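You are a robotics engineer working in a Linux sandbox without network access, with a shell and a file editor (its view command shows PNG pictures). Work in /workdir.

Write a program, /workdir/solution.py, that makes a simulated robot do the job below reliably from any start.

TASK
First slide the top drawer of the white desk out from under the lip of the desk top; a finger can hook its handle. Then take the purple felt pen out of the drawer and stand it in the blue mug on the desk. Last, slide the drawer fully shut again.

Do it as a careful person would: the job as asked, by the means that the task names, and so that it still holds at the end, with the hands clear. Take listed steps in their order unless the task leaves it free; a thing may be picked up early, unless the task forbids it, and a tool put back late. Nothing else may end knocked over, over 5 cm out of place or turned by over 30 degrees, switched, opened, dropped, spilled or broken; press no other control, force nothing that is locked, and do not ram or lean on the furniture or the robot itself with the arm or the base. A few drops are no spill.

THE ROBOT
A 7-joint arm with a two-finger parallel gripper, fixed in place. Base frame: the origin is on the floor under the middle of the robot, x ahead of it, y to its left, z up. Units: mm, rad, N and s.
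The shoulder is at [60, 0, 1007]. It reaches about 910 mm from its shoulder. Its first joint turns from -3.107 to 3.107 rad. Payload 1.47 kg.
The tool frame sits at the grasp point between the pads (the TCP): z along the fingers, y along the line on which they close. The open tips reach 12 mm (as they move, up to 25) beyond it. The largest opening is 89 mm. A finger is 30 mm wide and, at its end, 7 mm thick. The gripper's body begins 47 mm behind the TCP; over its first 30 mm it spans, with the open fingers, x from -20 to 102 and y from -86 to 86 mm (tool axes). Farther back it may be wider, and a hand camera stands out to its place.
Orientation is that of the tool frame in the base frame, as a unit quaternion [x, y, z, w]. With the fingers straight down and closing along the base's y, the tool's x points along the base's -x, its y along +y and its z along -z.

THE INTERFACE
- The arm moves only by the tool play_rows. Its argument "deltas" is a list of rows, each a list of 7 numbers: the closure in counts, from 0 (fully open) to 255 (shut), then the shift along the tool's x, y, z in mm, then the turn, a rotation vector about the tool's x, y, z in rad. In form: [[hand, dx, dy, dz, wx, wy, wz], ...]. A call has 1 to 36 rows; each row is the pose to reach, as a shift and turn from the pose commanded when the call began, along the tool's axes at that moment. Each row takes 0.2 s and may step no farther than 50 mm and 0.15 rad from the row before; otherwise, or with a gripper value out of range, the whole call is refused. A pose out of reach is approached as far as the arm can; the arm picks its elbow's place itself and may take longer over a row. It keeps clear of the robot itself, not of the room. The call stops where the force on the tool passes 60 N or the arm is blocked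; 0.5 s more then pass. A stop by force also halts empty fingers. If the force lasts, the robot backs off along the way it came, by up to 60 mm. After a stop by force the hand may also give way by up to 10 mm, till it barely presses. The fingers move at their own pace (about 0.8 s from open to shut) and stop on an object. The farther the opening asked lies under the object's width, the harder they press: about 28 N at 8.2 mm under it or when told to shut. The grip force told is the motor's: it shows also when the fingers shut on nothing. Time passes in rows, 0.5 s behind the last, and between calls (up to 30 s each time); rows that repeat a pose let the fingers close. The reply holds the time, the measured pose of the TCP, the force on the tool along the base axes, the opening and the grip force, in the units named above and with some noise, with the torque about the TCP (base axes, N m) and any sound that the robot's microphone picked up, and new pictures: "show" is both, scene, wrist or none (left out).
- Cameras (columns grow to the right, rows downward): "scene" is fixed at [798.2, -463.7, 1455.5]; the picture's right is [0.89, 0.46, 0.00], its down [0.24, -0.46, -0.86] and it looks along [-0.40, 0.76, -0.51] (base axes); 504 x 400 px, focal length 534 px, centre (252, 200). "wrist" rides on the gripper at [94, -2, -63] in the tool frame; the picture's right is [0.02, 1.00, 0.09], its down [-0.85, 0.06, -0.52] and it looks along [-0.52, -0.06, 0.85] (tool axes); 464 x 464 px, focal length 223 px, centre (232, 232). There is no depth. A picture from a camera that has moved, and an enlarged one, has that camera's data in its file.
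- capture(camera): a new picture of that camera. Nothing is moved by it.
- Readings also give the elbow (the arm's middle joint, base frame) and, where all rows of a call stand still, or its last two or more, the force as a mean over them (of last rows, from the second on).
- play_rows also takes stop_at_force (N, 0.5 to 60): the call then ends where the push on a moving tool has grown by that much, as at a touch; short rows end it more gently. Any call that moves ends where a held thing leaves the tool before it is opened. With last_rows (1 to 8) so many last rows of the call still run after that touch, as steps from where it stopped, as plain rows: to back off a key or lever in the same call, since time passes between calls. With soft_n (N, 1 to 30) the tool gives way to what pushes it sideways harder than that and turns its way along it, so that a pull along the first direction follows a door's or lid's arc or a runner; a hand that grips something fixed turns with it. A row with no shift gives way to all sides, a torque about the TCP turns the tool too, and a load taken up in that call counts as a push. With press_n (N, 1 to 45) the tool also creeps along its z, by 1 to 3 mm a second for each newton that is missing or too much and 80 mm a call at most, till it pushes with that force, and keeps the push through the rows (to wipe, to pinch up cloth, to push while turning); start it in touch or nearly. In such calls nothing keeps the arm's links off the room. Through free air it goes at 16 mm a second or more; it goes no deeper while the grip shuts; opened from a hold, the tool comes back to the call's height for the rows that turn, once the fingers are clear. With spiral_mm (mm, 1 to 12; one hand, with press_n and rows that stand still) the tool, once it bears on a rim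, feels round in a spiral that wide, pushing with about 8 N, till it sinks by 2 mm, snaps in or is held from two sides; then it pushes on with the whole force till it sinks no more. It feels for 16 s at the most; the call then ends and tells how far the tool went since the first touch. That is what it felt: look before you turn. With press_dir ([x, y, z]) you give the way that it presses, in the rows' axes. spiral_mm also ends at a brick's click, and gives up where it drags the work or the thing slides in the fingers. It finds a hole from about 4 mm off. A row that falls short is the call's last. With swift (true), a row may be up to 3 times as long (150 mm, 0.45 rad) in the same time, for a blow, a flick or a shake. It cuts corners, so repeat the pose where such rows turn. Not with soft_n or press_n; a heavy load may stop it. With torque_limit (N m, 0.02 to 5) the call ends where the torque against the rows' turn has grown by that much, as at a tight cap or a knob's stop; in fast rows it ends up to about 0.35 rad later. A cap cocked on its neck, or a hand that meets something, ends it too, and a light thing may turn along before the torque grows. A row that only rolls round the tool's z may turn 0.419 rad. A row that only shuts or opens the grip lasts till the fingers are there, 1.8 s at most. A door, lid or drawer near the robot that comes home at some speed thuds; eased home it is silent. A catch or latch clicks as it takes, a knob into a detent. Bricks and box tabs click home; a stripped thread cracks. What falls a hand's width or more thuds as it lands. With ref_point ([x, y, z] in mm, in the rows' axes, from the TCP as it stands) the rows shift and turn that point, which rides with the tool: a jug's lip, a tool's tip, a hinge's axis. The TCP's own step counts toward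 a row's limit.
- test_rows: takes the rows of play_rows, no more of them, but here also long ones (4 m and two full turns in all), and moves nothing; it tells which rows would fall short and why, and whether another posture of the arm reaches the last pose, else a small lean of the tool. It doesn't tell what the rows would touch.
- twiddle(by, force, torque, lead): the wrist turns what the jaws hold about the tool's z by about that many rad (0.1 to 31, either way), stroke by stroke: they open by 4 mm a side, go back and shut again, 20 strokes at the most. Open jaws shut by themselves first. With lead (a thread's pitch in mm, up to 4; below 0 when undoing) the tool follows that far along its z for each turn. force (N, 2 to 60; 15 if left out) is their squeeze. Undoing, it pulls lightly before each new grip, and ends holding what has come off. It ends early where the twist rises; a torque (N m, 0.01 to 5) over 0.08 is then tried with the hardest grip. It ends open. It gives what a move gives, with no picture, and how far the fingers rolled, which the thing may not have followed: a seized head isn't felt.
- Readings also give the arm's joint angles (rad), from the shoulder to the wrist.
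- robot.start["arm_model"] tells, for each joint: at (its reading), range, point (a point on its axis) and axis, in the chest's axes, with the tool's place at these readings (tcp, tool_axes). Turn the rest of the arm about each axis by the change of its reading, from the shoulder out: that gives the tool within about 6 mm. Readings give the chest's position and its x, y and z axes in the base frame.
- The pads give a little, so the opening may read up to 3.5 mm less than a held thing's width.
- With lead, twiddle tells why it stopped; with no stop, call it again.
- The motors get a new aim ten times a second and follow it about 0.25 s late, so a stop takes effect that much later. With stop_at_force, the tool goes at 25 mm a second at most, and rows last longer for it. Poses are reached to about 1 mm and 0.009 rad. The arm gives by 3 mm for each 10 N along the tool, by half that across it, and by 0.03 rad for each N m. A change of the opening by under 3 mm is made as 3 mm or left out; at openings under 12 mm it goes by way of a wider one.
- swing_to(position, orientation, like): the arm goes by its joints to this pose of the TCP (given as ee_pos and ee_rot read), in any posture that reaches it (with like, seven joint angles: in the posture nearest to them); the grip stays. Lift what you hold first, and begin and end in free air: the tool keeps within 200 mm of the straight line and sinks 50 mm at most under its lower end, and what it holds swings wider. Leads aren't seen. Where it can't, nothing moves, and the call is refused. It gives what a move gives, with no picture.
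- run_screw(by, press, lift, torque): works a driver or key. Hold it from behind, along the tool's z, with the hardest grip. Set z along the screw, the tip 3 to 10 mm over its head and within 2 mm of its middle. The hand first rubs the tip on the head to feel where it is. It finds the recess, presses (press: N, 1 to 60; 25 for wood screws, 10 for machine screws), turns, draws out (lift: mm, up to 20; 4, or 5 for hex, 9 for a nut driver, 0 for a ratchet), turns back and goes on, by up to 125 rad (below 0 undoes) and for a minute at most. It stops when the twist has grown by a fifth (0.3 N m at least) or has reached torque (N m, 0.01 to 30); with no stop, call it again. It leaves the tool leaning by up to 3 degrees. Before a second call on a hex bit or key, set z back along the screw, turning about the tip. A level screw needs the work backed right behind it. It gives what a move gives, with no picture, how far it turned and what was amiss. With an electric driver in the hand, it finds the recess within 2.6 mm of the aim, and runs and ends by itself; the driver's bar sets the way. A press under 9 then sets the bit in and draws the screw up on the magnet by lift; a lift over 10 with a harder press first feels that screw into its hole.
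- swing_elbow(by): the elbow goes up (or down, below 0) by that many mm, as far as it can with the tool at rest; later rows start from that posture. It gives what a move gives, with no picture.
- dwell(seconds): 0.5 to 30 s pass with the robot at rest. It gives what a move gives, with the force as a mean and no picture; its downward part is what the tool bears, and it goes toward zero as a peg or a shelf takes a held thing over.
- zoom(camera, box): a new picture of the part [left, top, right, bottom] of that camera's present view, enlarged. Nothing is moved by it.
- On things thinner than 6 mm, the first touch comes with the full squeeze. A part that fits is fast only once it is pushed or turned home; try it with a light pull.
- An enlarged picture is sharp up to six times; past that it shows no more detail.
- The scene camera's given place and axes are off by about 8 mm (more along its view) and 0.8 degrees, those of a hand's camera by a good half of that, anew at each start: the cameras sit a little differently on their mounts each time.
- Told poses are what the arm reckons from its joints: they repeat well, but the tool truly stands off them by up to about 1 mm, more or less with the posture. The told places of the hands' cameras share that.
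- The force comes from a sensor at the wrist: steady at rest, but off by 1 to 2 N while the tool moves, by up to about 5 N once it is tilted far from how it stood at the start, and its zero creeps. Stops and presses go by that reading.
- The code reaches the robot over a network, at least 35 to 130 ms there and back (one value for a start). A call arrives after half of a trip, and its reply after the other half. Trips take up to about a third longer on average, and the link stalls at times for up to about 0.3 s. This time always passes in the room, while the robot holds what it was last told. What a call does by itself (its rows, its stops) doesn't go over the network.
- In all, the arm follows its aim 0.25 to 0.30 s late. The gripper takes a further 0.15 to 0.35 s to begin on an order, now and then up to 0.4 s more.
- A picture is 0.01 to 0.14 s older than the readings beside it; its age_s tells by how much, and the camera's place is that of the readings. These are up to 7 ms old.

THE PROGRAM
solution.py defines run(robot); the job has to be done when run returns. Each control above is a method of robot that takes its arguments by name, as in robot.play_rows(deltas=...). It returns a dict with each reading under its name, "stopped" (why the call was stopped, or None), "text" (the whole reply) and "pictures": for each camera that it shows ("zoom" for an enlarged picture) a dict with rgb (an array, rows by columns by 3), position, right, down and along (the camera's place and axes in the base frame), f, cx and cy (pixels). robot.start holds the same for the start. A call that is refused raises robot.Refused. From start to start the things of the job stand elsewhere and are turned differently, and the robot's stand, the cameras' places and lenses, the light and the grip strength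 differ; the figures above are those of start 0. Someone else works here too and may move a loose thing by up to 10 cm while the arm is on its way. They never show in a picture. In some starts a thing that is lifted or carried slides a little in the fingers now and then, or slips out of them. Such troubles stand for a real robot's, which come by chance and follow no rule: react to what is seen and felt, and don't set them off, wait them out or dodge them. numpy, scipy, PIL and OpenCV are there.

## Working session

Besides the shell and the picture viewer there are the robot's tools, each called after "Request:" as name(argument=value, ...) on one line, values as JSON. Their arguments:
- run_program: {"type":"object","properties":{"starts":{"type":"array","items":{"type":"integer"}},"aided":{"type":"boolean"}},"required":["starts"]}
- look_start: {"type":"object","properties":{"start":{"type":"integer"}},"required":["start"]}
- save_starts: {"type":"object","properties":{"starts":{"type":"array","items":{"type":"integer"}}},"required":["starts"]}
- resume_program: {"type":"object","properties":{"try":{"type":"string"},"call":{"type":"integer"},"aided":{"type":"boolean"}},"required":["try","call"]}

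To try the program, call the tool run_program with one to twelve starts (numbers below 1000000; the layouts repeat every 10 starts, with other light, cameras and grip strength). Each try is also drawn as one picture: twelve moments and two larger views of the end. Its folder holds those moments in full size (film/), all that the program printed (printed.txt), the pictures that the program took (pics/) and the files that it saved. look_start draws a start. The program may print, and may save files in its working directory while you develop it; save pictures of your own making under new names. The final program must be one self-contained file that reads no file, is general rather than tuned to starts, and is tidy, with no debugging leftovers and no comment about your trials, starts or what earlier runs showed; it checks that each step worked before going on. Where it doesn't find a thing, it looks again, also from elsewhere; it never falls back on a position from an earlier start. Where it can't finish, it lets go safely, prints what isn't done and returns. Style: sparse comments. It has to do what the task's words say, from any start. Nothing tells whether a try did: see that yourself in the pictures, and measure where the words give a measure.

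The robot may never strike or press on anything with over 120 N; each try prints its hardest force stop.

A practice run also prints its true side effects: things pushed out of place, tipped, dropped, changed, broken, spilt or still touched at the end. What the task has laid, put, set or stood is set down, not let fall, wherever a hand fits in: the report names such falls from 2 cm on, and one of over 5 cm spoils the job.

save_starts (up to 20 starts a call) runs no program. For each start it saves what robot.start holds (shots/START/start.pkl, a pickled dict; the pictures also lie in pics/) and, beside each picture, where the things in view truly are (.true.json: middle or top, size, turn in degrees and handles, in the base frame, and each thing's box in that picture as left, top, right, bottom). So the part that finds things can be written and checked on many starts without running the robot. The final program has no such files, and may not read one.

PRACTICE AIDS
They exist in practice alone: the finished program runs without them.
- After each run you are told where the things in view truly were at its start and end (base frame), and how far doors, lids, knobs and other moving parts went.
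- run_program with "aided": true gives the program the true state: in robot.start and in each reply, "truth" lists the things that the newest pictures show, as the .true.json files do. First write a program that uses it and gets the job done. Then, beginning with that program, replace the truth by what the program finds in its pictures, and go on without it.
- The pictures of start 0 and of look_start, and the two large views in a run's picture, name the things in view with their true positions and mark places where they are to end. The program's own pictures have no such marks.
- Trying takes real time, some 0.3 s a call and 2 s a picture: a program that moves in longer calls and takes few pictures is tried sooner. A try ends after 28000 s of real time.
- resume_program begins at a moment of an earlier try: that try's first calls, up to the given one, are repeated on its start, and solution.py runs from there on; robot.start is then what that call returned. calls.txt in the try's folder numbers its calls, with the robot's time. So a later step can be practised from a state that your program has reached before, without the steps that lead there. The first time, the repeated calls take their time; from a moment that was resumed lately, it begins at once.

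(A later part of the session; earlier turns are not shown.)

```bash
cd /workdir && cat src/e_things.py src/f_plan.py
```

```text
# ---------------------------------------------------------------- finding the pens and the mug

class Pen:
    """One end of a pen (the capped one, or the upper one of a held pen) and the way to its other end."""

    def __init__(self, head, axis, purple=True):
        self.head, self.axis, self.purple = head, axis, purple

    def points(self, count=15):
        return self.head + np.linspace(0, PEN_LENGTH, count)[:, None] * self.axis


def in_sight(view, desk, points):
    local, eye, face = desk.local(points), desk.local(view.pos), -desk.opening
    shown = view.shows(view.project(points))
    for box in (((TOP_LEFT, TOP_FRONT, -TOP_THICK), (TOP_RIGHT, TOP_BACK, 0)),
                ((-FRONT_HALF, face, FRONT_BOTTOM), (FRONT_HALF, face + FRONT_THICK, FRONT_TOP)),
                ((-BOX_HALF - 16, face, FRONT_BOTTOM), (-BOX_HALF, TOP_BACK, BOX_TOP)),
                ((BOX_HALF, face, FRONT_BOTTOM), (BOX_HALF + 16, TOP_BACK, BOX_TOP))):
        shown &= ~hidden(local, eye, *box)
    return shown


def tint(rgb):
    """Strength and hue (degrees) of each pixel's colour against its surroundings."""
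    light = np.log(cv2.GaussianBlur(rgb.astype(np.float32), (0, 0), 1.3) + 6)
    colour = light[..., [0, 2]] - light[..., 1:2]
    around = cv2.resize(ndimage.median_filter(colour[2::5, 2::5], (13, 13, 1)), colour.shape[1::-1])
    red, blue = cv2.split(colour - around)
    return np.sqrt(red ** 2 + blue ** 2 - red * blue), np.degrees(np.arctan2(blue, red))


def is_purple(hue):
    return (hue > 36) & (hue < 90)


def coloured_spots(rgb, valid, least):
    """For each coloured spot: its pixels, whether it is purple, and whether all of it shows."""
    strength, hue = tint(rgb)
    strength = strength * valid
    border = cv2.dilate(np.pad(~valid, 1, constant_values=True).astype(np.uint8), np.ones((5, 5)))[1:-1, 1:-1]
    spots = []
    for purple in (True, False):
        labels, _ = ndimage.label((strength > (0.08 if purple else 0.16)) & (is_purple(hue) == purple))
        for number, box in enumerate(ndimage.find_objects(labels), 1):
            inside = labels[box] == number
            peak = np.percentile(strength[box][inside], 85)
            inside &= strength[box] > peak / 2
            if inside.sum() >= least and peak > 0.15:
                pixels = (np.argwhere(inside) + [box[0].start, box[1].start])[:, ::-1]
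                spots.append((pixels, purple, not border[box][inside].any()))
    return spots


def barrel_line(shade, middle, along):
    """From a cap's middle, the way along which a barrel shows best, and how well."""
    best = (0.0, along)
    for sign, angle in itertools.product((1, -1), np.arange(-9, 9.1, 0.5)):
        way = sign * turn(EZ, angle)[:2, :2] @ along
        places = middle + np.arange(26, 114, 2)[:, None, None] * way + np.arange(-10, 11)[:, None] * way[::-1] * [1, -1]
        strip = sample(shade, places)
        left, barrel, right = strip[:, 2:5].mean(1), strip[:, 7:14].mean(1), strip[:, 16:19].mean(1)
        ridge = np.clip(barrel - (left + right) / 2 - 0.3 * abs(left - right), -0.05, 0.3)
        best = max(best, (np.nan_to_num(ridge).mean(), way), key=lambda item: item[0])
    return best[::-1]


def lying_pens(view, desk, low, high, level):
    """The pens that lie on a level part of the desk or drawer, given in the desk's frame."""
    x, y = np.meshgrid(np.arange(low[0], high[0]), np.arange(low[1], high[1]))
    plane = desk.world(np.dstack([x, y, np.full(x.shape, level + PEN_RADIUS)]))
    valid, pixels = in_sight(view, desk, plane), view.project(plane)
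    shade = np.where(valid, sample(view.shade, pixels), np.nan)
    pens = []
    for spot, purple, whole in coloured_spots(sample(view.rgb, pixels), valid, 150):
        spread, ways = np.linalg.eigh(np.cov(spot.T))
        width, length = np.sqrt(12 * spread)
        if not (6 < width < 19 and 25 < length < 55) or (purple and not whole):
            continue
        way, contrast = barrel_line(shade, spot.mean(0), ways[:, 1])
        if contrast > 0.004:
            head = np.r_[low + spot.mean(0) - CAP_LENGTH / 2 * way, level + PEN_RADIUS]
            pens.append(Pen(desk.world(head), desk.axes[:, :2] @ way, purple))
    return pens


def purple_rays(view):
    return [view.rays(spot.mean(0)) for spot, purple, _ in coloured_spots(view.rgb, view.free > 0, 30) if purple]


class MugSight:
    """How well a picture agrees with the mug standing at given places."""

    def __init__(self, view, desk):
        self.view = view
        light = np.log(cv2.GaussianBlur(view.rgb.astype(np.float32), (0, 0), 0.7) + 8)
        blue = light[..., 2] - 0.7 * light[..., 0] - 0.3 * light[..., 1]
        top = view.project(desk.world(grid_points((TOP_LEFT, 0), (500, TOP_BACK), 15)))
        white = sample(blue, top)[view.shows(top)]
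        blue -= np.median(white if len(white) > 20 else blue)
        self.blue = np.where(view.free, np.clip((blue - 0.1) / 0.25, 0, 1), np.nan).astype(np.float32)

    def blueness(self, points):
        pixels = self.view.project(points)
        values = sample(self.blue, pixels)
        seen = self.view.shows(pixels) & np.isfinite(values)
        return np.where(seen, values, 0).sum(1) / (seen.sum(1) + 0.1 * seen.shape[1])

    def ring(self, places, radius, heights, angles):
        """Points round each place; angle 0 faces the camera."""
        front = unit((self.view.pos - places) * [1, 1, 0] + 1e-6)[:, None]
        height, angle = np.array(list(itertools.product(heights, np.radians(angles)))).T[..., None]
        return places[:, None] + radius * (np.cos(angle) * front + np.sin(angle) * np.cross(EZ, front)) + height * EZ

    def wall(self, places):
        """Near 1 where a blue wall shows with no blue in its mouth or round it."""
        heights, near = np.linspace(6, MUG_HEIGHT - 6, 5), np.linspace(-65, 65, 7)
        wall = self.blueness(self.ring(places, MUG_RADIUS - 1, heights, near))
        mouth = self.blueness(self.ring(places, MUG_RADIUS - 7, [MUG_HEIGHT], range(0, 360, 30)))
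        around = self.blueness(np.concatenate([self.ring(places, MUG_RADIUS + 5, heights, (-80, 80)),
                                               self.ring(places, MUG_RADIUS + 5, [0], near)], 1))
        return wall - mouth - 0.7 * around

    def rim(self, places):
        """Near 1 where a round edge shows all along the rim."""
        def shade(radius, twist):
            pixels = self.view.project(self.ring(places, radius, [MUG_HEIGHT], np.arange(0, 360, 10) + twist))
            return np.where(self.view.shows(pixels), sample(self.view.shade, pixels), np.nan)

        lip = shade(MUG_RADIUS - 3, 0)
        across = np.maximum(lip - shade(MUG_RADIUS, 0), 0) + np.maximum(lip - shade(MUG_RADIUS - 6.5, 0), 0)
        along = abs(shade(MUG_RADIUS - 1.5, 3) - shade(MUG_RADIUS - 1.5, -3))
        edge = (across - along) / (across + along + 0.1)
        return np.nansum(edge, 1) / (np.isfinite(edge).sum(1) + 4)


def grid_points(low, high, step):
    x, y = np.meshgrid(np.arange(low[0], high[0] + 0.1, step), np.arange(low[1], high[1] + 0.1, step))
    return np.column_stack([x.ravel(), y.ravel(), np.zeros(x.size)])


def mug_near(sights, place, reach):
    """The middle of the mug's foot if it stands near this place, else None."""
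    places = place + grid_points((-reach, -reach), (reach, reach), 1)
    walls = np.array([sight.wall(places) for sight in sights])
    rims = np.array([sight.rim(places) for sight in sights])
    best = np.argmax((walls + rims).sum(0))
    return places[best] if walls[:, best].max() > 0.45 or rims[:, best].max() > 0.38 else None


def find_mug(views, desk):
    sights = [MugSight(view, desk) for view in views]
    places = desk.world(grid_points((TOP_LEFT + 20, 15), (800, TOP_BACK - 20), 8))
    walls = np.array([sight.wall(places) for sight in sights])
    best = np.argmax(walls.sum(0))
    return mug_near(sights, places[best], 16) if walls[:, best].max() > 0.4 else None
# ---------------------------------------------------------------- choosing poses

HOOK_HEIGHT, HOOK_SEAT, HOOK_DEPTH = -64.0, 116.0, 5.0
PEN_GAP, RELEASE_GAP = 24.0, 19.0
HOVER = 38.0


def free_travel(desk):
    """How far the drawer can come out before it nears its stop or the robot's stand."""
    x = np.linspace(-FRONT_HALF, FRONT_HALF, 91)
    outline = np.column_stack([x, -HANDLE_OUT * (abs(x) <= HANDLE_HALF), np.full(len(x), -100)])
    for opening in np.arange(60, DRAWER_TRAVEL):
        if stand_distance(desk.world(outline - (opening + 7) * EY)).min() < 8:
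            return opening
    return DRAWER_TRAVEL


def cheapest(cost, allowed):
    return int(np.argmin(np.where(allowed, cost, np.inf))) if allowed.any() else None


def comfort(joint_room, clear):
    return np.minimum(joint_room, 0.5) + 0.4 * np.sqrt(np.clip(clear, 0, 16))


def hook_pose(desk, end, tilt, slant, flip):
    """Tool axes for hooking the handle from one end, and the way from the TCP to the hooking corner."""
    along, (tilt, slant) = -end * desk.right, np.radians([tilt, slant])
    ahead = along * np.cos(slant) + desk.inward * np.sin(slant)
    aside = along * np.sin(slant) - desk.inward * np.cos(slant)
    z, upper = ahead * np.sin(tilt) - EZ * np.cos(tilt), ahead * np.cos(tilt) + EZ * np.sin(tilt)
    return frame(z, flip * upper), tip_reach(MAX_GAP) * z + FINGER_HALF * upper - MAX_GAP / 2 * aside


def plan_hook(room, wanted):
    desk = room.desk
    options = np.array(list(itertools.product((-1, 1), (45, 35, 55), (45, 52), (1, -1))))
    end, tilt, slant, flip = options.T
    rot, corner = (np.array(column) for column in zip(*(hook_pose(desk, *option) for option in options)))
    aside = 24 * end[:, None] * desk.right
    for goal in np.arange(wanted, desk.opening + 10, -15):
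        openings = np.linspace(desk.opening, goal, 7)
        pull = [desk.world(np.outer(end, HOOK_SEAT * EX) + [0, -opening - 6, HOOK_HEIGHT]) - corner
                for opening in openings]
        path = [pull[0] + aside - 40 * desk.inward + 30 * EZ, *pull, pull[-1] + aside, pull[-1] + aside + 70 * EZ]
        q, _, joint_room, clear = room.trace(path, rot, MAX_GAP, [openings[0], *openings, goal, goal])
        cost = abs(tilt - 45) / 100 + abs(slant - 45) / 50 - np.minimum(joint_room, 0.5)
        best = cheapest(cost, (joint_room > 0.12) & (clear > 3))
        if best is not None:
            return SimpleNamespace(end=end[best], corner=corner[best], q=q[best], goal=goal)
    return None


def finger_points(gap):
    """Points on the fingers' outer edges."""
    tip = tip_reach(gap)
    sections = [(7, tip), *((15, z) for z in np.arange(tip - 8, tip - 40, -5)), (22, tip - 40), (22, tip - 48)]
    return np.array([(x * FINGER_HALF, y * (gap / 2 + thick), z)
                     for thick, z in sections for x in (-1, 1) for y in (-1, 1)])


def plan_push(room, wanted):
    """Shut fingers that slide the drawer by its front: inward from outside it, or outward from inside."""
    desk, points = room.desk, finger_points(0)
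    sense = 1 if wanted < desk.opening else -1
    rot, place, cost = [], [], []
    for x, tilt, lean, roll in itertools.product((0, -80, 80, -155, 155), (45, 30, 60, 12), (0, -25, 25), range(4)):
        axes = turn(EX, sense * tilt) @ turn(EY, lean) @ frame(-EZ, heading(90 * roll))
        offsets = points @ axes.T
        first = offsets[np.argmax(sense * offsets[:8, 1])]
        on_handle = sense > 0 and abs(x) < HANDLE_HALF
        touch = (x, -HANDLE_OUT, -53) if on_handle else (x, 0 if sense > 0 else FRONT_THICK, -48)
        rot.append(desk.axes @ axes)
        place.append(touch - first * [0, 1, 1] - axes[0, 2] * tip_reach(0) * EX)
        cost.append(abs(x) / 500 + abs(tilt - 45) / 150 + abs(lean) / 150 + 0.15 * (roll % 2 == 0))
    rot, place = np.array(rot), desk.world(place)
    for goal in np.arange(wanted, desk.opening, sense * 40):
        openings = np.linspace(desk.opening, goal, 7)
        push = [place - opening * desk.inward for opening in openings]
        before, after = push[0] - sense * 9 * desk.inward, push[-1] - sense * 20 * desk.inward
        path = [before + 60 * EZ, before, *push, after, after + 60 * EZ]
        q, _, joint_room, clear = room.trace(path, rot, 0, [openings[0]] * 2 + [*openings] + [goal] * 2)
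        fits = stand_distance(before[:, None] + points @ rot.transpose(0, 2, 1)).min(1) > 3
        best = cheapest(cost - np.minimum(joint_room, 0.5), (joint_room > 0.12) & (clear > 4) & fits)
        if best is not None:
            return SimpleNamespace(q=q[best], before=before[best], start=push[0][best], end=push[-1][best],
                                   way=sense * desk.inward, goal=goal)
    return None


def plan_insertion(room, held, q_now):
    """The pose in which the held pen stands on the mug's floor, or as near it as the rim lets the fingers go."""
    top, foot = held.points(2)
    own = frame(foot - top, EZ)
    rot, pos, above, cost = [], [], [], []
    for azimuth, lean, aside in itertools.product(range(0, 360, 15), (8, 16, 24), (0, -10, 10)):
        axes = frame(-EZ, heading(azimuth)) @ turn(EY, -lean) @ turn(EX, aside)
        slope = axes[:, 2] / -axes[2, 2] + EZ
        rot.append(axes @ own.T)
        centred = room.mug - rot[-1] @ foot
        pos.append(centred + MUG_FLOOR * EZ + unit(slope) * max(6, 87 * np.linalg.norm(slope) - 19))
        above.append(centred + (MUG_HEIGHT + 25) * EZ)
        cost.append(abs(lean - 14) / 40 + abs(aside) / 60)
    rot, pos, above = np.array(rot), np.array(pos), np.array(above)
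    fingers = pos[:, None] + finger_points(RELEASE_GAP) @ rot.transpose(0, 2, 1) - room.mug
    within = np.maximum(MUG_RADIUS - 9 - np.linalg.norm(fingers[..., :2], axis=2), 0)
    drop = np.maximum(MUG_HEIGHT + 3 - fingers[..., 2] - 5 * within, 0).max(1)
    pos = pos + np.outer(drop, EZ)
    away = pos - 40 * rot[:, :, 2] + 12 * EZ
    q, _, joint_room, clear = room.trace([above, (above + pos) / 2, pos, away, away + 70 * EZ], rot, RELEASE_GAP)
    cost = cost + (drop / 14) ** 2 + drop / 40 - np.minimum(joint_room, 0.5) - np.minimum(clear, 25) / 80
    best = cheapest(cost + 0.04 * abs(q - q_now).max(1), (joint_room > 0.1) & (clear > 3) & (drop < 35))
    if best is None:
        return None
    return SimpleNamespace(q=q[best], above=above[best], pos=pos[best], drop=drop[best], cost=cost[best])


def segment_distance(points, pen):
    along = np.clip((points - pen.head) @ pen.axis, 0, PEN_LENGTH)
    return np.linalg.norm(points - pen.head - along[..., None] * pen.axis, axis=-1)


def grasp_pose(pen, by_cap, inset, tilt, roll, camera):
    """Fingertips on the ground astride the pen, tilted toward its long end; and the pen in the tool's frame."""
    along = pen.axis if by_cap else -pen.axis
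    end = pen.points(2)[0 if by_cap else 1]
    sin, cos = np.sin(np.radians(tilt)), np.cos(np.radians(tilt))
    up = turn(along, roll) @ EZ
    z, forward = along * sin - up * cos, along * cos + up * sin
    depth = PEN_RADIUS - (PEN_GAP / 2 + 5) * abs(np.sin(np.radians(roll))) + 2 * FINGER_HALF * min(sin, 0)
    heel = end + inset * along - depth * up
    pos, rot = heel + FINGER_HALF * forward - tip_reach(PEN_GAP) * z, frame(z, camera * forward)
    return pos, rot, Pen((end - pos) @ rot, along @ rot)


def plan_grasp(room, pen, others, q_now):
    """The grasp that fits in, lets the pen out and suits the mug best, with its way in and out."""
    desk = room.desk
    options = np.array(list(itertools.product((1, 0), (7, 18, 29, 41, 53), (12, 0, 22, 32, -10),
                                              (0, -4, 4, -8, 8), (1, -1))))
    pos, rot, held = (np.array(column) for column in zip(*(grasp_pose(pen, *option) for option in options)))
    _, _, joint_room, clear = room.trace([pos + 200 * EZ, pos + 100 * EZ, pos], rot, PEN_GAP, first=2)
    tips = np.array(list(itertools.product((-15, 0, 15), (-22, -13, 13, 22), [tip_reach(PEN_GAP) - 4])))
    tips = pos[:, None] + tips @ rot.transpose(0, 2, 1)
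    crowding = sum(np.maximum(PEN_RADIUS + 6 - segment_distance(tips, other).min(1), 0) for other in others)
    by_cap, inset, tilt, roll, camera = options.T
    cost = 0.25 * (1 - by_cap) + abs(tilt - 12) / 60 + (roll / 9) ** 2 + 0.3 * (camera < 0) + crowding / 6
    to_mug = {}
    fitting = np.flatnonzero((joint_room > 0.08) & (clear > 1))
    for i in fitting:
        key = (inset[i], tilt[i], camera[i])
        if key not in to_mug:
            to_mug[key] = plan_insertion(room, held[i], q_now)
        cost[i] += np.inf if to_mug[key] is None else to_mug[key].cost
    fitting = fitting[np.argsort((cost - comfort(joint_room, clear))[fitting])[:60]]
    if not len(fitting):
        return None

    x, _, z = desk.local(pen.points(3)[1])
    in_drawer = z < BOX_TOP
    sidesteps = list(itertools.product((0, -40 * np.sign(x)), (0, -35, -70, -120, 35), [HOVER + 25]))
    sidesteps = np.array(sidesteps if in_drawer else sidesteps[:1]) @ desk.axes.T
    index, aside = np.repeat(fitting, len(sidesteps)), np.tile(sidesteps, (len(fitting), 1))
    top = aside + (205 if in_drawer else 70) * EZ
    lifts = [*np.linspace(top, aside, 11), *np.linspace(aside, [HOVER * EZ] * len(aside), 5)[1:]]
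    path = [pos[index] + lift for lift in (*lifts, HOVER / 2 * EZ, 0)]
    q, _, joint_room, clear = room.trace(path, rot[index], PEN_GAP)
    wide = room.trace(path[:11:2], rot[index], PEN_GAP)[3]
    pen_clear = np.array([room.distance(pen.points(8) + lift[:, None], floors=False).min(1) for lift in lifts])
    cost = (cost[index] - comfort(joint_room, clear) - np.minimum(np.minimum(wide, pen_clear[:11].min(0)), 35) / 100
            + np.linalg.norm(aside[:, :2], axis=1) / 1500)
    allowed = (joint_room > 0.08) & (clear > 1) & (pen_clear.min(0) > min(18, pen_clear[-1, 0] - 1))
    best = cheapest(cost, allowed & np.isfinite(cost))
    if best is None:
        return None
    return SimpleNamespace(option=options[index[best]], q=q[best], aside=aside[best], top=top[best], clear=clear[best])
```

```bash
cd /workdir && cat src/g_job.py dev/z_log.py dev/util.py
```

```text
# ---------------------------------------------------------------- the job

class Job:
    def __init__(self, robot):
        self.room = Room(Arm(robot.start))
        self.hand = Hand(robot, self.room)
        self.eyes = Eyes(robot, self.hand)

    @property
    def desk(self):
        return self.room.desk

    def looks(self, *places):
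        """Pictures for pairs of target and eye in the desk's frame, as far as the arm gets there."""
        for target, eye in places:
            view = self.eyes.look(self.desk.world(target), self.desk.world(eye))
            if view is not None:
                yield view

    def find_desk(self):
        views = [self.eyes.first]
        for swing in (0, 50, -100):
            views += self.eyes.look_round(swing)
            self.room.desk, share = rough_desk(views, self.eyes.scene())
            if share > 0.5:
                near = list(self.looks(((0, 100, 0), (0, -130, 340)), ((-50, -20, -60), (-140, -220, 230)),
                                       ((50, -20, -60), (150, -220, 230))))
                views += near
                self.room.desk, share = exact_desk(self.desk, views, near)
                if near and share > 0.62:
                    self.room.mug = find_mug(views, self.desk)
                    return
            self.room.desk = None
        raise Failed("the desk was not found")

    def locate_mug(self):
        places = [((x, y, 40), (x, y - 230, 300)) for y in (150, 400) for x in (0, 350)]
        if self.room.mug is not None:
            mug, home = self.desk.local([self.room.mug, self.room.arm.shoulder])
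            places.insert(0, (mug + 50 * EZ, mug + 220 * unit((home - mug) * [1, 1, 0]) + 330 * EZ))
        for view in self.looks(*places):
            found = find_mug([view], self.desk)
            if found is not None:
                self.room.mug = found
                return
        raise Failed("the blue mug was not found")

    # ------------------------------------------------------------ the drawer

    def measure_opening(self, low, high):
        face = -self.desk.opening
        self.desk.opening = high
        views = list(self.looks(*[((x / 3, face, -80), (x, face - 170, 250)) for x in (-110, 110)]))
        self.desk.opening = DeskEdges().opening(self.desk, views, low, high) if views else -face

    def pull(self, hook):
        """Slip a fingertip's corner under the handle from its end and pull; tells whether it stayed in."""
        hand, desk = self.hand, self.desk
        along = -hook.end * desk.right

        def beside(out):
            return desk.world((hook.end * (HANDLE_HALF + 15), -desk.opening - out, HOOK_HEIGHT)) - hook.corner

        def corner():
            return desk.local(hand.pos + hook.corner)

        hand.grip(MAX_GAP)
        hand.travel(hook.q)
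        hand.line(beside(14))
        hand.rest()
        unloaded = hand.force
        hand.line(beside(0), step=1.5, touch=3)
        hand.shift(-2 * desk.inward)
        hooked = hand.shift(34 * along, step=1.5, touch=7)
        log('seat', hooked, corner(), hand.force - unloaded)
        hand.shift(4 * along, step=2)
        for stroke, length in enumerate([8, 8, 12, 20, 40] + [60] * 10):
            desk.opening = -corner()[1] - HOOK_DEPTH
            force = hand.force - unloaded
            push, drag = -force @ along, force @ desk.inward
            log('pull', corner(), force @ desk.axes)
            hooked = hooked and push > 1 and abs(corner()[0]) > HOOK_SEAT - 10
            if not hooked or desk.opening > hook.goal - 3:
                break
            # The slanted finger stays in only while it is pressed in about as hard as it pulls.
            press = np.clip(0.45 * (min(7 + 0.8 * drag, 30) - push) + 2 * (stroke < 2), -2, 6)
            hooked = not hand.shift(press * along - min(length, hook.goal - desk.opening) * desk.inward,
                                    step=5 if stroke < 4 else 10)
        hand.line(hand.pos, step=5)
        hand.shift(-24 * along, step=5)
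        hand.shift(70 * EZ)
        return hooked

    def open_drawer(self):
        desk, wanted = self.desk, free_travel(self.desk)
        for _ in range(4):
            hook = plan_hook(self.room, wanted)
            if hook is None:
                break
            before = desk.opening
            if self.pull(hook):
                break
            self.measure_opening(max(before - 20, 0), min(desk.opening + 60, wanted + 12))
            if desk.opening > 90:
                self.slide(wanted)
        if desk.opening < min(150, wanted - 15):
            raise Failed("the drawer did not come out")

    def slide(self, wanted):
        """Move the drawer toward this opening with shut fingers."""
        hand, desk = self.hand, self.desk
        push = plan_push(self.room, wanted)
        if push is None:
            return False
        hand.grip(0)
        hand.travel(push.q)
        hand.line(push.before, step=12)
        hand.rest()
        unloaded = hand.force
        hand.line(push.start, step=3)
        length = (push.end - push.start) @ push.way
        for done, step in ((min(25, length - 12), 4), (length - 35, 10), (length - 12, 4)):
            if done > (hand.aim - push.start) @ push.way and hand.line(push.start + done * push.way, step=step):
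                break
            log('push', (push.end - hand.pos) @ push.way, (hand.force - unloaded) @ desk.axes)
        left = (push.end - hand.pos) @ push.way
        if push.goal > 0:
            hand.shift(left * push.way, step=3)
        else:
            self.press_home(push, unloaded)
        desk.opening = max(push.goal + (push.end - hand.pos) @ desk.inward, 0)
        hand.line(hand.pos - 20 * push.way, step=6)
        hand.shift(60 * EZ)
        return True

    def press_home(self, push, unloaded):
        hand = self.hand
        for _ in range(12):
            before, force_before = hand.pos, hand.force
            hand.shift(np.clip((push.end - hand.pos) @ push.way - 1, 5, 15) * push.way, step=1.5)
            log('home', (push.end - hand.pos) @ push.way, (hand.force - unloaded) @ self.desk.axes)
            stands = (hand.pos - before) @ push.way < 1.5 and (force_before - hand.force) @ push.way > 3
            if (stands and (push.end - hand.pos) @ push.way < 3) or (unloaded - hand.force) @ push.way > 44:
                return

    def shut_drawer(self):
        for _ in range(4):
            if not self.slide(0):
                break
            if self.desk.opening < 10:
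                self.measure_opening(-4, 40)
                log('measured', self.desk.opening)
                if self.desk.opening < 3:
                    return
        raise Failed("the drawer did not shut")

    # ------------------------------------------------------------ the pen

    def pens_in(self, view, in_drawer):
        desk = self.desk
        if in_drawer:
            return lying_pens(view, desk, (-BOX_HALF - 12, FRONT_THICK - desk.opening),
                              (BOX_HALF + 12, BOX_BACK - desk.opening), BOX_FLOOR)
        return lying_pens(view, desk, (TOP_LEFT - 10, -10), (600, TOP_BACK), 0)

    def find_pen(self):
        """The purple pen and the others round it, in the drawer or else on the desk."""
        out = self.desk.opening
        floor = np.array([0, 190 - out, BOX_FLOOR])
        drawer = [(floor, (0, -0.6 * out, 150)), (floor + [-80, 60, 0], (90, -0.8 * out, 110)),
                  (floor + [80, 60, 0], (-90, -0.8 * out, 110)), (floor - 100 * EY, (0, -0.3 * out, 170))]
        top = [((x, y, 0), (x, y - 70, 330)) for x, y in ((60, 140), (280, 140), (200, 380), (-60, 330))]
        for in_drawer, places in ((True, drawer), (False, top)):
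            for view in self.looks(*places):
                pens = self.pens_in(view, in_drawer)
                for pen in pens:
                    if pen.purple:
                        return pen, [other for other in pens if other is not pen]
        return None, []

    def pen_again(self, pen):
        """The pen as the hand's camera shows it from here, or None if it is no longer where it was."""
        view = self.eyes.settled()
        cap = pen.head + CAP_LENGTH / 2 * pen.axis
        middle = self.desk.local(pen.points(3)[1])
        for seen in lying_pens(view, self.desk, middle[:2] - 190, middle[:2] + 190, middle[2] - PEN_RADIUS):
            if seen.purple:
                log('again', (seen.points(2) - pen.points(2)) @ self.desk.axes)
                return seen if np.linalg.norm(seen.points(2) - pen.points(2), axis=1).max() < 9 else None
        log('again: not seen')
        around_cap = cap + np.array([30 * heading(angle) for angle in range(0, 360, 30)])
        return None if in_sight(view, self.desk, np.r_[around_cap, pen.points()]).all() else pen

    def pick(self, pen, grasp):
        hand = self.hand
        hand.grip(PEN_GAP)
        hand.travel(grasp.q)
        pos, rot, held = grasp_pose(pen, *grasp.option)
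        way_out = [pos + grasp.top]
        try:
            for lift in (grasp.aside, HOVER * EZ, 5 * EZ):
                pen = self.pen_again(pen)
                if pen is None:
                    raise Missed("the pen has moved")
                pos, rot, held = grasp_pose(pen, *grasp.option)
                if hand.line(pos + lift, rot, step=5, touch=8):
                    raise Missed("the hand met something on its way to the pen")
                way_out.insert(0, pos + lift)
            for gap in (PEN_GAP, 15) if grasp.option[3] else (PEN_GAP,):
                hand.grip(gap)
                touched = hand.line(pos - 9 * EZ, step=1, touch=3)
                log('floor', touched, hand.pos - pos, hand.gap, hand.force)
            hand.grip(0)
            log('gripped', hand.gap, hand.force)
            if not THINNEST_HOLD < hand.gap < 14:
                hand.grip(PEN_GAP)
                raise Missed("the fingers did not get the pen")
            hand.held = held
        finally:
            for place in way_out:
                hand.line(place, step=12)
        self.eyes.settled()

    def stand_in_mug(self):
        hand, room = self.hand, self.room
        for _ in range(4):
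            insertion = plan_insertion(room, hand.held, hand.q)
            if insertion is None:
                raise Failed("the mug is out of reach")
            log('insertion', insertion)
            hand.travel(insertion.q)
            view = self.eyes.settled()
            seen = mug_near([MugSight(view, self.desk)], room.mug, 10)
            log('mug', None if seen is None else seen - room.mug)
            if seen is not None and np.linalg.norm(seen - room.mug) < 9:
                break
            seen = find_mug([view], self.desk)
            if seen is None:
                self.locate_mug()
            else:
                room.mug = seen
        else:
            raise Failed("the mug is not under the pen")
        correction, room.mug = seen - room.mug, seen
        hand.line(insertion.above + correction)
        goal = insertion.pos + correction
        stopped = hand.line(goal + 8 * EZ, step=5, touch=3)
        log('down', stopped, hand.pos - goal, hand.force)
        stopped = hand.line(goal - 2 * EZ, step=1, touch=2)
        log('down', stopped, hand.pos - goal, hand.force, hand.gap)
        self.eyes.settled()
        hand.held = None
        hand.grip(RELEASE_GAP)
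        hand.shift(-40 * hand.aim_rot[:, 2] + 12 * EZ, step=6)
        hand.shift(70 * EZ)

    def move_pen(self):
        if self.room.mug is None:
            self.locate_mug()
        for _ in range(6):
            pen, others = self.find_pen()
            grasp = pen and plan_grasp(self.room, pen, others, self.hand.q)
            log('pen', pen and self.desk.local(pen.points(2)), grasp)
            if grasp is None:
                if self.desk.opening < free_travel(self.desk) - 10 and self.slide(free_travel(self.desk)):
                    continue
                raise Failed("the purple pen was not found" if pen is None else "the hand does not fit round the pen")
            try:
                self.pick(pen, grasp)
                self.stand_in_mug()
                self.eyes.look(self.room.mug + 60 * EZ, self.room.mug + 330 * EZ)
                return
            except Missed as miss:
                print(f"Once more: {miss}.")
        raise Failed("the pen could not be brought to the mug")


def run(robot):
    job = Job(robot)
    job.find_desk()
    log('desk', job.desk.origin, job.desk.yaw, job.desk.opening, job.room.mug)
    job.open_drawer()
    job.move_pen()
    job.shut_drawer()


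# ---- development logging
import pickle, sys, traceback
np.set_printoptions(precision=1, suppress=True, linewidth=250)
_VIEWS = []
_CALLS = [0]
def log(*a):
    with open('log.txt', 'a') as f:
        print(f'[{_CALLS[0]}]', *[round(x, 1) if isinstance(x, float) else str(x).replace('\n', '') for x in a], file=f)
_run = run
def run(robot):
    class Spy:
        def __getattr__(self, k):
            v = getattr(robot, k)
            if k in ('start', 'Refused'): return v
            def call(**kw):
                _CALLS[0] += 1
                r = v(**kw)
                for line in r['text'].splitlines():
                    if 'sound' in line.lower() or 'heard' in line.lower(): log('SOUND', line[:150])
                if r.get('stopped') and 'stop_at_force' not in kw: log('STOPPED', r['stopped'][:200])
                return r
            return call
    wrist, init, jobs = Eyes.wrist, Job.__init__, []
    def spy_wrist(self):
        v = wrist(self); d = self.hand.room.desk; h = self.hand.held
        _VIEWS.append(dict(v={k: x for k, x in v.__dict__.items() if k != 'shade'}, call=_CALLS[0], by=[f.name for f in traceback.extract_stack()][-6:-1], gap=self.hand.gap,
                           desk=d and (d.origin, d.yaw, d.opening), mug=self.hand.room.mug, held=h and (h.head, h.axis), q=self.hand.q))
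        return v
    def spy_init(self, r): jobs.append(self); init(self, r)
    Eyes.wrist, Job.__init__ = spy_wrist, spy_init
    try:
        _run(Spy())
    except Exception:
        log(traceback.format_exc()); print(traceback.format_exc()[-700:])
    finally:
        pickle.dump(_VIEWS, open('views.pkl', 'wb'))
import sys; sys.path.insert(0,'/workdir/dev')
from xlib import *
import json,glob
def pic(f):
    c=json.load(open(f[:-4]+'.json')); c={k:(np.array(v) if isinstance(v,list) else v) for k,v in c.items()}; c['rgb']=cv2.imread(f)[:,:,::-1].copy(); return c
def ray(c,u,v): return c['along']+c['right']*(u-c['cx'])/c['f']+c['down']*(v-c['cy'])/c['f']
def hit(c,u,v,P,n):
    d=ray(c,u,v); return c['position']+d*((P-c['position'])@n)/(d@n)
def ortho(c,O,e1,e2,r1,r2,k):
    U,V=np.meshgrid(np.arange(r1[0],r1[1],1/k),np.arange(r2[0],r2[1],1/k))
    P=O+U[...,None]*e1+V[...,None]*e2
    uv=(proj(c,P)-0.5).astype(np.float32); uv[(P-c['position'])@c['along']<1]=-9
    return cv2.remap(c['rgb'],uv[...,0],uv[...,1],cv2.INTER_CUBIC)
def truth(s):
    out={}
    for k in (s%10,s%10+10):
      for f in glob.glob(f'/workdir/shots/{k}/pics/*.true.json'):
        for t in json.load(open(f))['things']: out.setdefault(t['name'],t)
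    d=out['top desk drawer']; H=np.array(d['handles'][0]); a=unit(unit((H-d['centre'])*[1,1,0])*2+unit(d['axis']))
    return dict(H=H,a=a,s=np.cross(UP,a),now=d['now'],H0=H-a*d['now'],mug=out['mug'],top=out['mug']['foot_top_z'][0])
def start(s): return pickle.load(open(f'/workdir/shots/{s}/start.pkl','rb'))
def grid(im,r1,r2,k,st=50):
    im=np.ascontiguousarray(im)
    for u in range(int(np.ceil(r1[0]/st))*st,r1[1],st):
        X=int((u-r1[0])*k); cv2.line(im,(X,0),(X,8),(255,255,0)); cv2.putText(im,str(u),(X-10,20),0,0.35,(255,255,0))
        for v in range(int(np.ceil(r2[0]/st))*st,r2[1],st): cv2.circle(im,(X,int((v-r2[0])*k)),1,(255,0,0),-1)
    for v in range(int(np.ceil(r2[0]/st))*st,r2[1],st):
        Y=int((v-r2[0])*k); cv2.line(im,(0,Y),(8,Y),(255,255,0)); cv2.putText(im,str(v),(10,Y+4),0,0.35,(255,255,0))
    return im
def show(im,f='/workdir/dev/v.png'): cv2.imwrite(f,im[:,:,::-1] if im.ndim==3 else im)
def tile(ims,cols):
    h=max(i.shape[0] for i in ims); w=max(i.shape[1] for i in ims); o=[]
    for i in ims:
        if i.ndim==2: i=np.dstack([i]*3)
        c=np.zeros((h,w,3),np.uint8); c[:i.shape[0],:i.shape[1]]=i; o.append(c)
    while len(o)%cols: o.append(np.zeros_like(o[0]))
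    return np.vstack([np.hstack(o[i:i+cols]) for i in range(0,len(o),cols)])
def load_src(*names):
    import types
    m=types.ModuleType('S'); src='\n'.join(open(f).read() for f in sorted(glob.glob('/workdir/src/*.py')))
    open('/tmp/S.py','w').write(src); exec(compile(src,'/tmp/S.py','exec'),m.__dict__); return m
def views(S,d):
    out={}
    for k,vs in pickle.load(open(d+'/views.pkl','rb')).items():
        out[k]=[]
        for v in vs:
            o=S.View.__new__(S.View); o.__dict__.update(v); out[k].append(o)
    if 'survey' in out and not hasattr(out['survey'][0],'tcp'):
        st=start(int(d.split('start')[-1])); o=out['survey'][0]; P=np.array(st['ee_pos']); R=Rot.from_quat(st['ee_rot']).as_matrix()
        back=(P-o.told_pos)@o.told_axes; rel=o.told_axes.T@R; m=np.zeros(9)
        for k,vs in out.items():
            for v in vs:
                v.tcp=v.told_pos+v.told_axes@back; v.tool=v.told_axes@rel; v.mount=m if k!='scene' else np.zeros(9)
    return out
def true_desk(S,s):
    T=truth(s); a=T['a']; return S.Desk(T['H0']-a*15.6+50*UP,np.degrees(np.arctan2(-a[1],-a[0]))-90,T['now'])
def rect(S,v,O,e1,e2,r1,r2,k):
    U,V=np.meshgrid(np.arange(r1[0],r1[1],1/k),np.arange(r2[0],r2[1],1/k)); return S.sample(v.rgb,v.project(O+U[...,None]*e1+V[...,None]*e2))

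def fitted(S,r):
    V=views(S,r); o,y,op,m=pickle.load(open(r+'/fit.pkl','rb')); V['survey'][0].mount[:]=m; return V,S.Desk(o,y,op)
def logged(S,r):
    out=[]
    for e in pickle.load(open(f'/workdir/runs/{r}/views.pkl','rb')):
        v=S.View.__new__(S.View); v.__dict__.update(e['v']); v.shade=np.log(v.rgb.astype(np.float32).mean(2)+12); v.e=e; v.desk=e['desk'] and S.Desk(*e['desk']); out.append(v)
    return out
def tag(im,t):
    im=np.ascontiguousarray(im).copy(); cv2.putText(im,str(t),(3,14),0,0.45,(255,255,0),1); return im
def dots(im,v,P,c=(255,0,0),k=1):
    for p in v.project(np.asarray(P).reshape(-1,3)):
        if abs(p).max()<5000: cv2.circle(im,tuple(np.round((p+.5)*k-.5).astype(int).tolist()),1,c,-1)
    return im
```

```bash
cd /workdir && ls runs | tail -20 && for s in 0 3 4 6; do echo == $s; cat runs/012_start$s/log.txt | cut -c1-260 | grep -v "^ " ; done
```

```text
007_start3
008_start3
009_start7
010_start3
010_start4
010_start7
011_start0
011_start1
011_start2
011_start3
011_start4
011_start5
011_start6
011_start7
011_start8
011_start9
012_start0
012_start3
012_start4
012_start6
== 0
[24] desk [498.9 421.1 758.2] -43.1 -0.1 [718.7 344.  758.2]
[31] seat True [117.5  -5.  -64.2] [ 0.8 -0.8  0. ]
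[32] pull [117.3  -5.  -64.2] [ 5.6  2.5 -1.8]
[33] pull [117.3  -5.2 -64.1] [10.7 20.3 -9.4]
[34] pull [116.8 -13.4 -64.4] [ 17.8  23.6 -12.5]
[35] pull [116.6 -25.8 -64.4] [ 20.3  23.4 -13.9]
[36] pull [116.7 -45.8 -64.3] [ 23.4  23.1 -15. ]
[37] pull [116.9 -85.2 -64.4] [ 25.6  23.6 -16.1]
[38] pull [ 117.2 -144.3  -64.6] [ 28.2  23.5 -17.3]
[39] pull [ 117.9 -202.4  -64.7] [ 29.4  23.6 -18.5]
[40] pull [ 118.5 -261.1  -64.9] [ 28.9  23.2 -17.8]
[41] pull [ 119.4 -321.   -65.3] [ 27.6  23.1 -18.3]
[42] pull [ 119.8 -351.7  -65.4] [ 27.2  23.2 -17. ]
[49] pen [[ -31.1  -70.  -230.5] [  97.7  -26.4 -230.5]] namespace(option=array([ 1, 29, 12,  0,  1]), q=array([ 0.8,  0.3, -0. ,  2.1, -0.3,  0.7,  1.5]), aside=array([-23.9, -25.6,  63. ]), top=array([-23.9, -25.6, 268. ]), clear=np.float64(18.55739309037299
[53] again [[-1.2  0.4  0. ] [-1.4  1.   0. ]]
[57] again: not seen
[60] again: not seen
[62] floor True [0.1 0.4 1.3] 24.1 [0.  0.5 0.5]
[63] gripped 11.2 [0.1 0.6 0.2]
[69] insertion namespace(q=array([0.5, 0.6, 0. , 1.6, 1.7, 0.3, 1.2]), above=array([723.1, 348.4, 977.7]), pos=array([718.9, 344.2, 865.7]), drop=np.float64(0.0), cost=np.float64(-0.5514592589075142))
[73] mug [ 4. 10.  0.]
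[79] insertion namespace(q=array([0.5, 0.6, 0. , 1.6, 1.7, 0.3, 1.3]), above=array([724.7, 350.6, 977.7]), pos=array([720.4, 346.4, 865.7]), drop=np.float64(0.0), cost=np.float64(-0.5186659639163047))
[83] mug None
[89] insertion namespace(q=array([0.5, 0.6, 0. , 1.6, 1.7, 0.3, 1.3]), above=array([724.7, 350.6, 977.7]), pos=array([720.4, 346.4, 865.7]), drop=np.float64(0.0), cost=np.float64(-0.5186659639163047))
[93] mug None
[99] insertion namespace(q=array([0.5, 0.6, 0. , 1.6, 1.7, 0.3, 1.3]), above=array([724.7, 350.6, 977.7]), pos=array([720.4, 346.4, 865.7]), drop=np.float64(0.0), cost=np.float64(-0.5186659639163047))
[103] mug None
[109] Traceback (most recent call last):  File "solution.py", line 1395, in run    _run(Spy())    ~~~~^^^^^^^  File "solution.py", line 1360, in run    job.move_pen()    ~~~~~~~~~~~~^^  File "solution.py", line 1347, in move_pen    self.stand_in_mug()    ~~~~~
== 3
[24] desk [249.4 504.7 750.5] 0.6 70.5 [291.7 680.2 750.5]
[30] seat True [116.4 -73.9 -63.6] [ 0.6 -0.6  0. ]
[31] pull [116.2 -74.  -63.7] [ 5.4 -0.3 -1.9]
[32] pull [115.7 -81.7 -63.6] [ 8.6  1.  -3.3]
[33] pull [115.7 -90.1 -63.6] [10.4  0.8 -3.4]
[34] pull [ 115.8 -102.   -63.6] [ 9.2  0.7 -3.8]
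[35] pull [ 115.9 -121.7  -63.6] [ 8.2  0.7 -3.2]
[36] pull [ 115.6 -161.8  -63.5] [ 9.2  0.8 -4. ]
[37] pull [ 116.  -221.3  -63.7] [ 8.   0.5 -4.1]
[38] pull [ 115.9 -255.3  -63.7] [ 7.3  0.6 -3.6]
[45] pen [[ -54.9 -188.5 -230.5] [-176.6 -127.8 -230.5]] namespace(option=array([ 1, 29, 12,  8,  1]), q=array([ 1.1,  0.1, -0. ,  2.4,  0.3,  0.8, -1.8]), aside=array([39.7, 35.4, 63. ]), top=array([ 39.7,  35.4, 268. ]), clear=np.float64(3.2676171807907224))
[49] again [[ 0.5  0.2  0. ] [-0.4 -1.6  0. ]]
[53] again: not seen
[56] again: not seen
[58] floor True [ 0.2 -0.2  1.5] 24.5 [ 0.4 -0.4  0.5]
[60] floor True [ 0.4 -0.   1. ] 15.1 [ 0.  -0.9  0.4]
[61] gripped 11.3 [ 0.1 -0.8  0. ]
[67] insertion namespace(q=array([ 1.5,  0.8,  0. ,  1.2, -1. ,  1.2, -1.1]), above=array([309. , 663.3, 967.8]), pos=array([287.7, 672.5, 868.2]), drop=np.float64(12.384098013704488), cost=np.float64(0.9586500850881707))
[71] mug None
[78] insertion namespace(q=array([ 1.5,  0.8,  0. ,  1.2, -1. ,  1.2, -1.1]), above=array([308.9, 664.2, 967.8]), pos=array([287.6, 673.4, 868.2]), drop=np.float64(12.384098013704488), cost=np.float64(0.9586500850881651))
[82] mug None
[89] insertion namespace(q=array([ 1.5,  0.8,  0. ,  1.2, -1. ,  1.2, -1.1]), above=array([308.9, 664.2, 967.8]), pos=array([287.6, 673.4, 868.2]), drop=np.float64(12.384098013704488), cost=np.float64(0.9586500850881651))
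[93] mug None
[100] insertion namespace(q=array([ 1.5,  0.8,  0. ,  1.2, -1. ,  1.2, -1.1]), above=array([308.9, 664.2, 967.8]), pos=array([287.6, 673.4, 868.2]), drop=np.float64(12.384098013704488), cost=np.float64(0.9586500850881651))
[104] mug None
[111] Traceback (most recent call last):  File "solution.py", line 1395, in run    _run(Spy())    ~~~~^^^^^^^  File "solution.py", line 1360, in run    job.move_pen()    ~~~~~~~~~~~~^^  File "solution.py", line 1347, in move_pen    self.stand_in_mug()    ~~~~~
== 4
[24] desk [559.3  48.3 763.5] -83.0 30.1 [ 835.8 -144.9  763.5]
[31] seat True [116.2 -34.6 -63.5] [ 0.1 -1.5 -0.3]
[32] pull [116.1 -34.5 -63.5] [ 5.7  0.8 -1.5]
[33] pull [115.8 -40.6 -63.5] [ 9.3  5.1 -4.4]
[34] pull [115.5 -49.2 -63.8] [12.7  4.6 -4.8]
[35] pull [115.4 -61.2 -63.9] [12.5  5.1 -5.1]
[36] pull [115.6 -81.4 -63.7] [12.   5.1 -5.2]
[37] pull [ 115.7 -120.4  -63.8] [11.7  4.2 -5. ]
[38] pull [ 116.  -180.3  -63.8] [11.8  4.9 -4.6]
[39] pull [ 116.  -240.3  -63.9] [11.7  4.8 -3.7]
[40] pull [ 116.3 -253.5  -63.9] [10.2  5.2 -4.2]
[47] pen [[ -91.2  -70.8 -230.5] [  35.6 -120.2 -230.5]] namespace(option=array([ 1,  7, 12,  0,  1]), q=array([ 0.4,  0.1,  0. ,  2.4, -0.2,  0.8,  2.4]), aside=array([-34.7,  -4.3,  63. ]), top=array([-34.7,  -4.3, 268. ]), clear=np.float64(16.58295845923683
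[51] again [[-0.6 -0.6  0. ] [-0.   0.9  0. ]]
[55] again: not seen
[58] again: not seen
[60] floor True [ 0.7 -0.2  1.9] 24.0 [-0.5 -0.5  1.2]
[61] gripped 11.2 [-0.3 -0.4  0.8]
[67] insertion namespace(q=array([-0.2,  0.8,  0. ,  1.3,  0.7,  0.2,  2.4]), above=array([ 864.8, -144.9, 1001.3]), pos=array([ 845. , -144.9,  889.3]), drop=np.float64(0.0), cost=np.float64(-0.32959755158368337))
[71] mug None
[77] insertion namespace(q=array([-0.2,  0.8,  0. ,  1.3,  0.7,  0.2,  2.4]), above=array([ 865.8, -143.9, 1001.3]), pos=array([ 846. , -143.9,  889.3]), drop=np.float64(0.0), cost=np.float64(-0.32959755157177684))
[80] mug None
[86] insertion namespace(q=array([-0.2,  0.8,  0. ,  1.3,  0.7,  0.2,  2.4]), above=array([ 864.8, -143.9, 1001.3]), pos=array([ 845. , -143.9,  889.3]), drop=np.float64(0.0), cost=np.float64(-0.32959755158269366))
[89] mug None
[95] insertion namespace(q=array([-0.2,  0.8,  0. ,  1.3,  0.7,  0.2,  2.4]), above=array([ 865.8, -143.9, 1001.3]), pos=array([ 846. , -143.9,  889.3]), drop=np.float64(0.0), cost=np.float64(-0.32959755157177684))
[98] mug None
[104] Traceback (most recent call last):  File "solution.py", line 1395, in run    _run(Spy())    ~~~~^^^^^^^  File "solution.py", line 1360, in run    job.move_pen()    ~~~~~~~~~~~~^^  File "solution.py", line 1347, in move_pen    self.stand_in_mug()    ~~~~~
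== 6
[24] desk [ 473.4 -229.2  750.5] -91.2 51.0 [ 789.6 -425.8  750.5]
[30] seat True [116.1 -56.7 -64. ] [ 0.6 -0.2 -0.4]
[31] pull [115.8 -56.6 -64. ] [ 4.9  2.5 -2.1]
[32] pull [115.5 -62.3 -64. ] [11.4  9.5 -6.2]
[33] pull [115.1 -70.8 -63.8] [15.5  9.5 -7.4]
[34] pull [115.2 -82.8 -63.9] [15.8  9.3 -8. ]
[35] pull [ 115.2 -102.6  -63.8] [15.   9.8 -7.8]
[36] pull [ 115.5 -142.3  -63.9] [15.5  9.7 -7.6]
[37] pull [ 115.5 -201.9  -63.9] [15.4 10.  -7.2]
[38] pull [ 115.7 -262.   -64. ] [16.2  9.7 -7. ]
[39] pull [ 115.5 -288.   -64.2] [15.3  9.4 -6.3]
[46] pen [[ -17.3  -22.5 -230.5] [-141.1  -78.7 -230.5]] namespace(option=array([ 1, 18,  0, -8, -1]), q=array([-0.7, -0. , -0. ,  2.6,  0.3,  0.5,  0.3]), aside=array([-70.8, -38.6,  63. ]), top=array([-70.8, -38.6, 268. ]), clear=np.float64(7.856933437299027
[50] again [[-1.1 -0.7  0. ] [-1.5  0.2  0. ]]
[54] again [[-0.6 -1.5  0. ] [-4.2  7.5  0. ]]
[57] again: not seen
[59] floor True [ 0.  -0.1  1.2] 24.2 [-0.4  0.1  0.6]
[61] floor True [ 0.  -0.1  0.8] 14.8 [-0.3  0.2  0.4]
[62] gripped 11.7 [-0.5  0.4  0.4]
[68] insertion namespace(q=array([-0.4,  0.9,  0. ,  1.1, -2. ,  0.7,  2.2]), above=array([ 786.2, -420.1,  975.5]), pos=array([ 783.2, -414.9,  863.5]), drop=np.float64(0.0), cost=np.float64(-0.4294473595837425))
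[72] mug None
[77] insertion namespace(q=array([-0.4,  0.9, -0. ,  1.1, -2. ,  0.7,  2.2]), above=array([ 783.1, -420.9,  975.5]), pos=array([ 780.1, -415.7,  863.5]), drop=np.float64(0.0), cost=np.float64(-0.42944735958195746))
[82] mug None
[87] insertion namespace(q=array([-0.4,  0.9,  0. ,  1.2, -2. ,  0.7,  2.2]), above=array([ 782.1, -419.9,  975.5]), pos=array([ 779.1, -414.7,  863.5]), drop=np.float64(0.0), cost=np.float64(-0.429447359581132))
[92] mug None
[97] insertion namespace(q=array([-0.4,  0.9,  0. ,  1.2, -2. ,  0.7,  2.2]), above=array([ 783.1, -419.9,  975.5]), pos=array([ 780.1, -414.7,  863.5]), drop=np.float64(0.0), cost=np.float64(-0.42944735958166863))
[102] mug None
[107] Traceback (most recent call last):  File "solution.py", line 1395, in run    _run(Spy())    ~~~~^^^^^^^  File "solution.py", line 1360, in run    job.move_pen()    ~~~~~~~~~~~~^^  File "solution.py", line 1347, in move_pen    self.stand_in_mug()    ~~~~~
```

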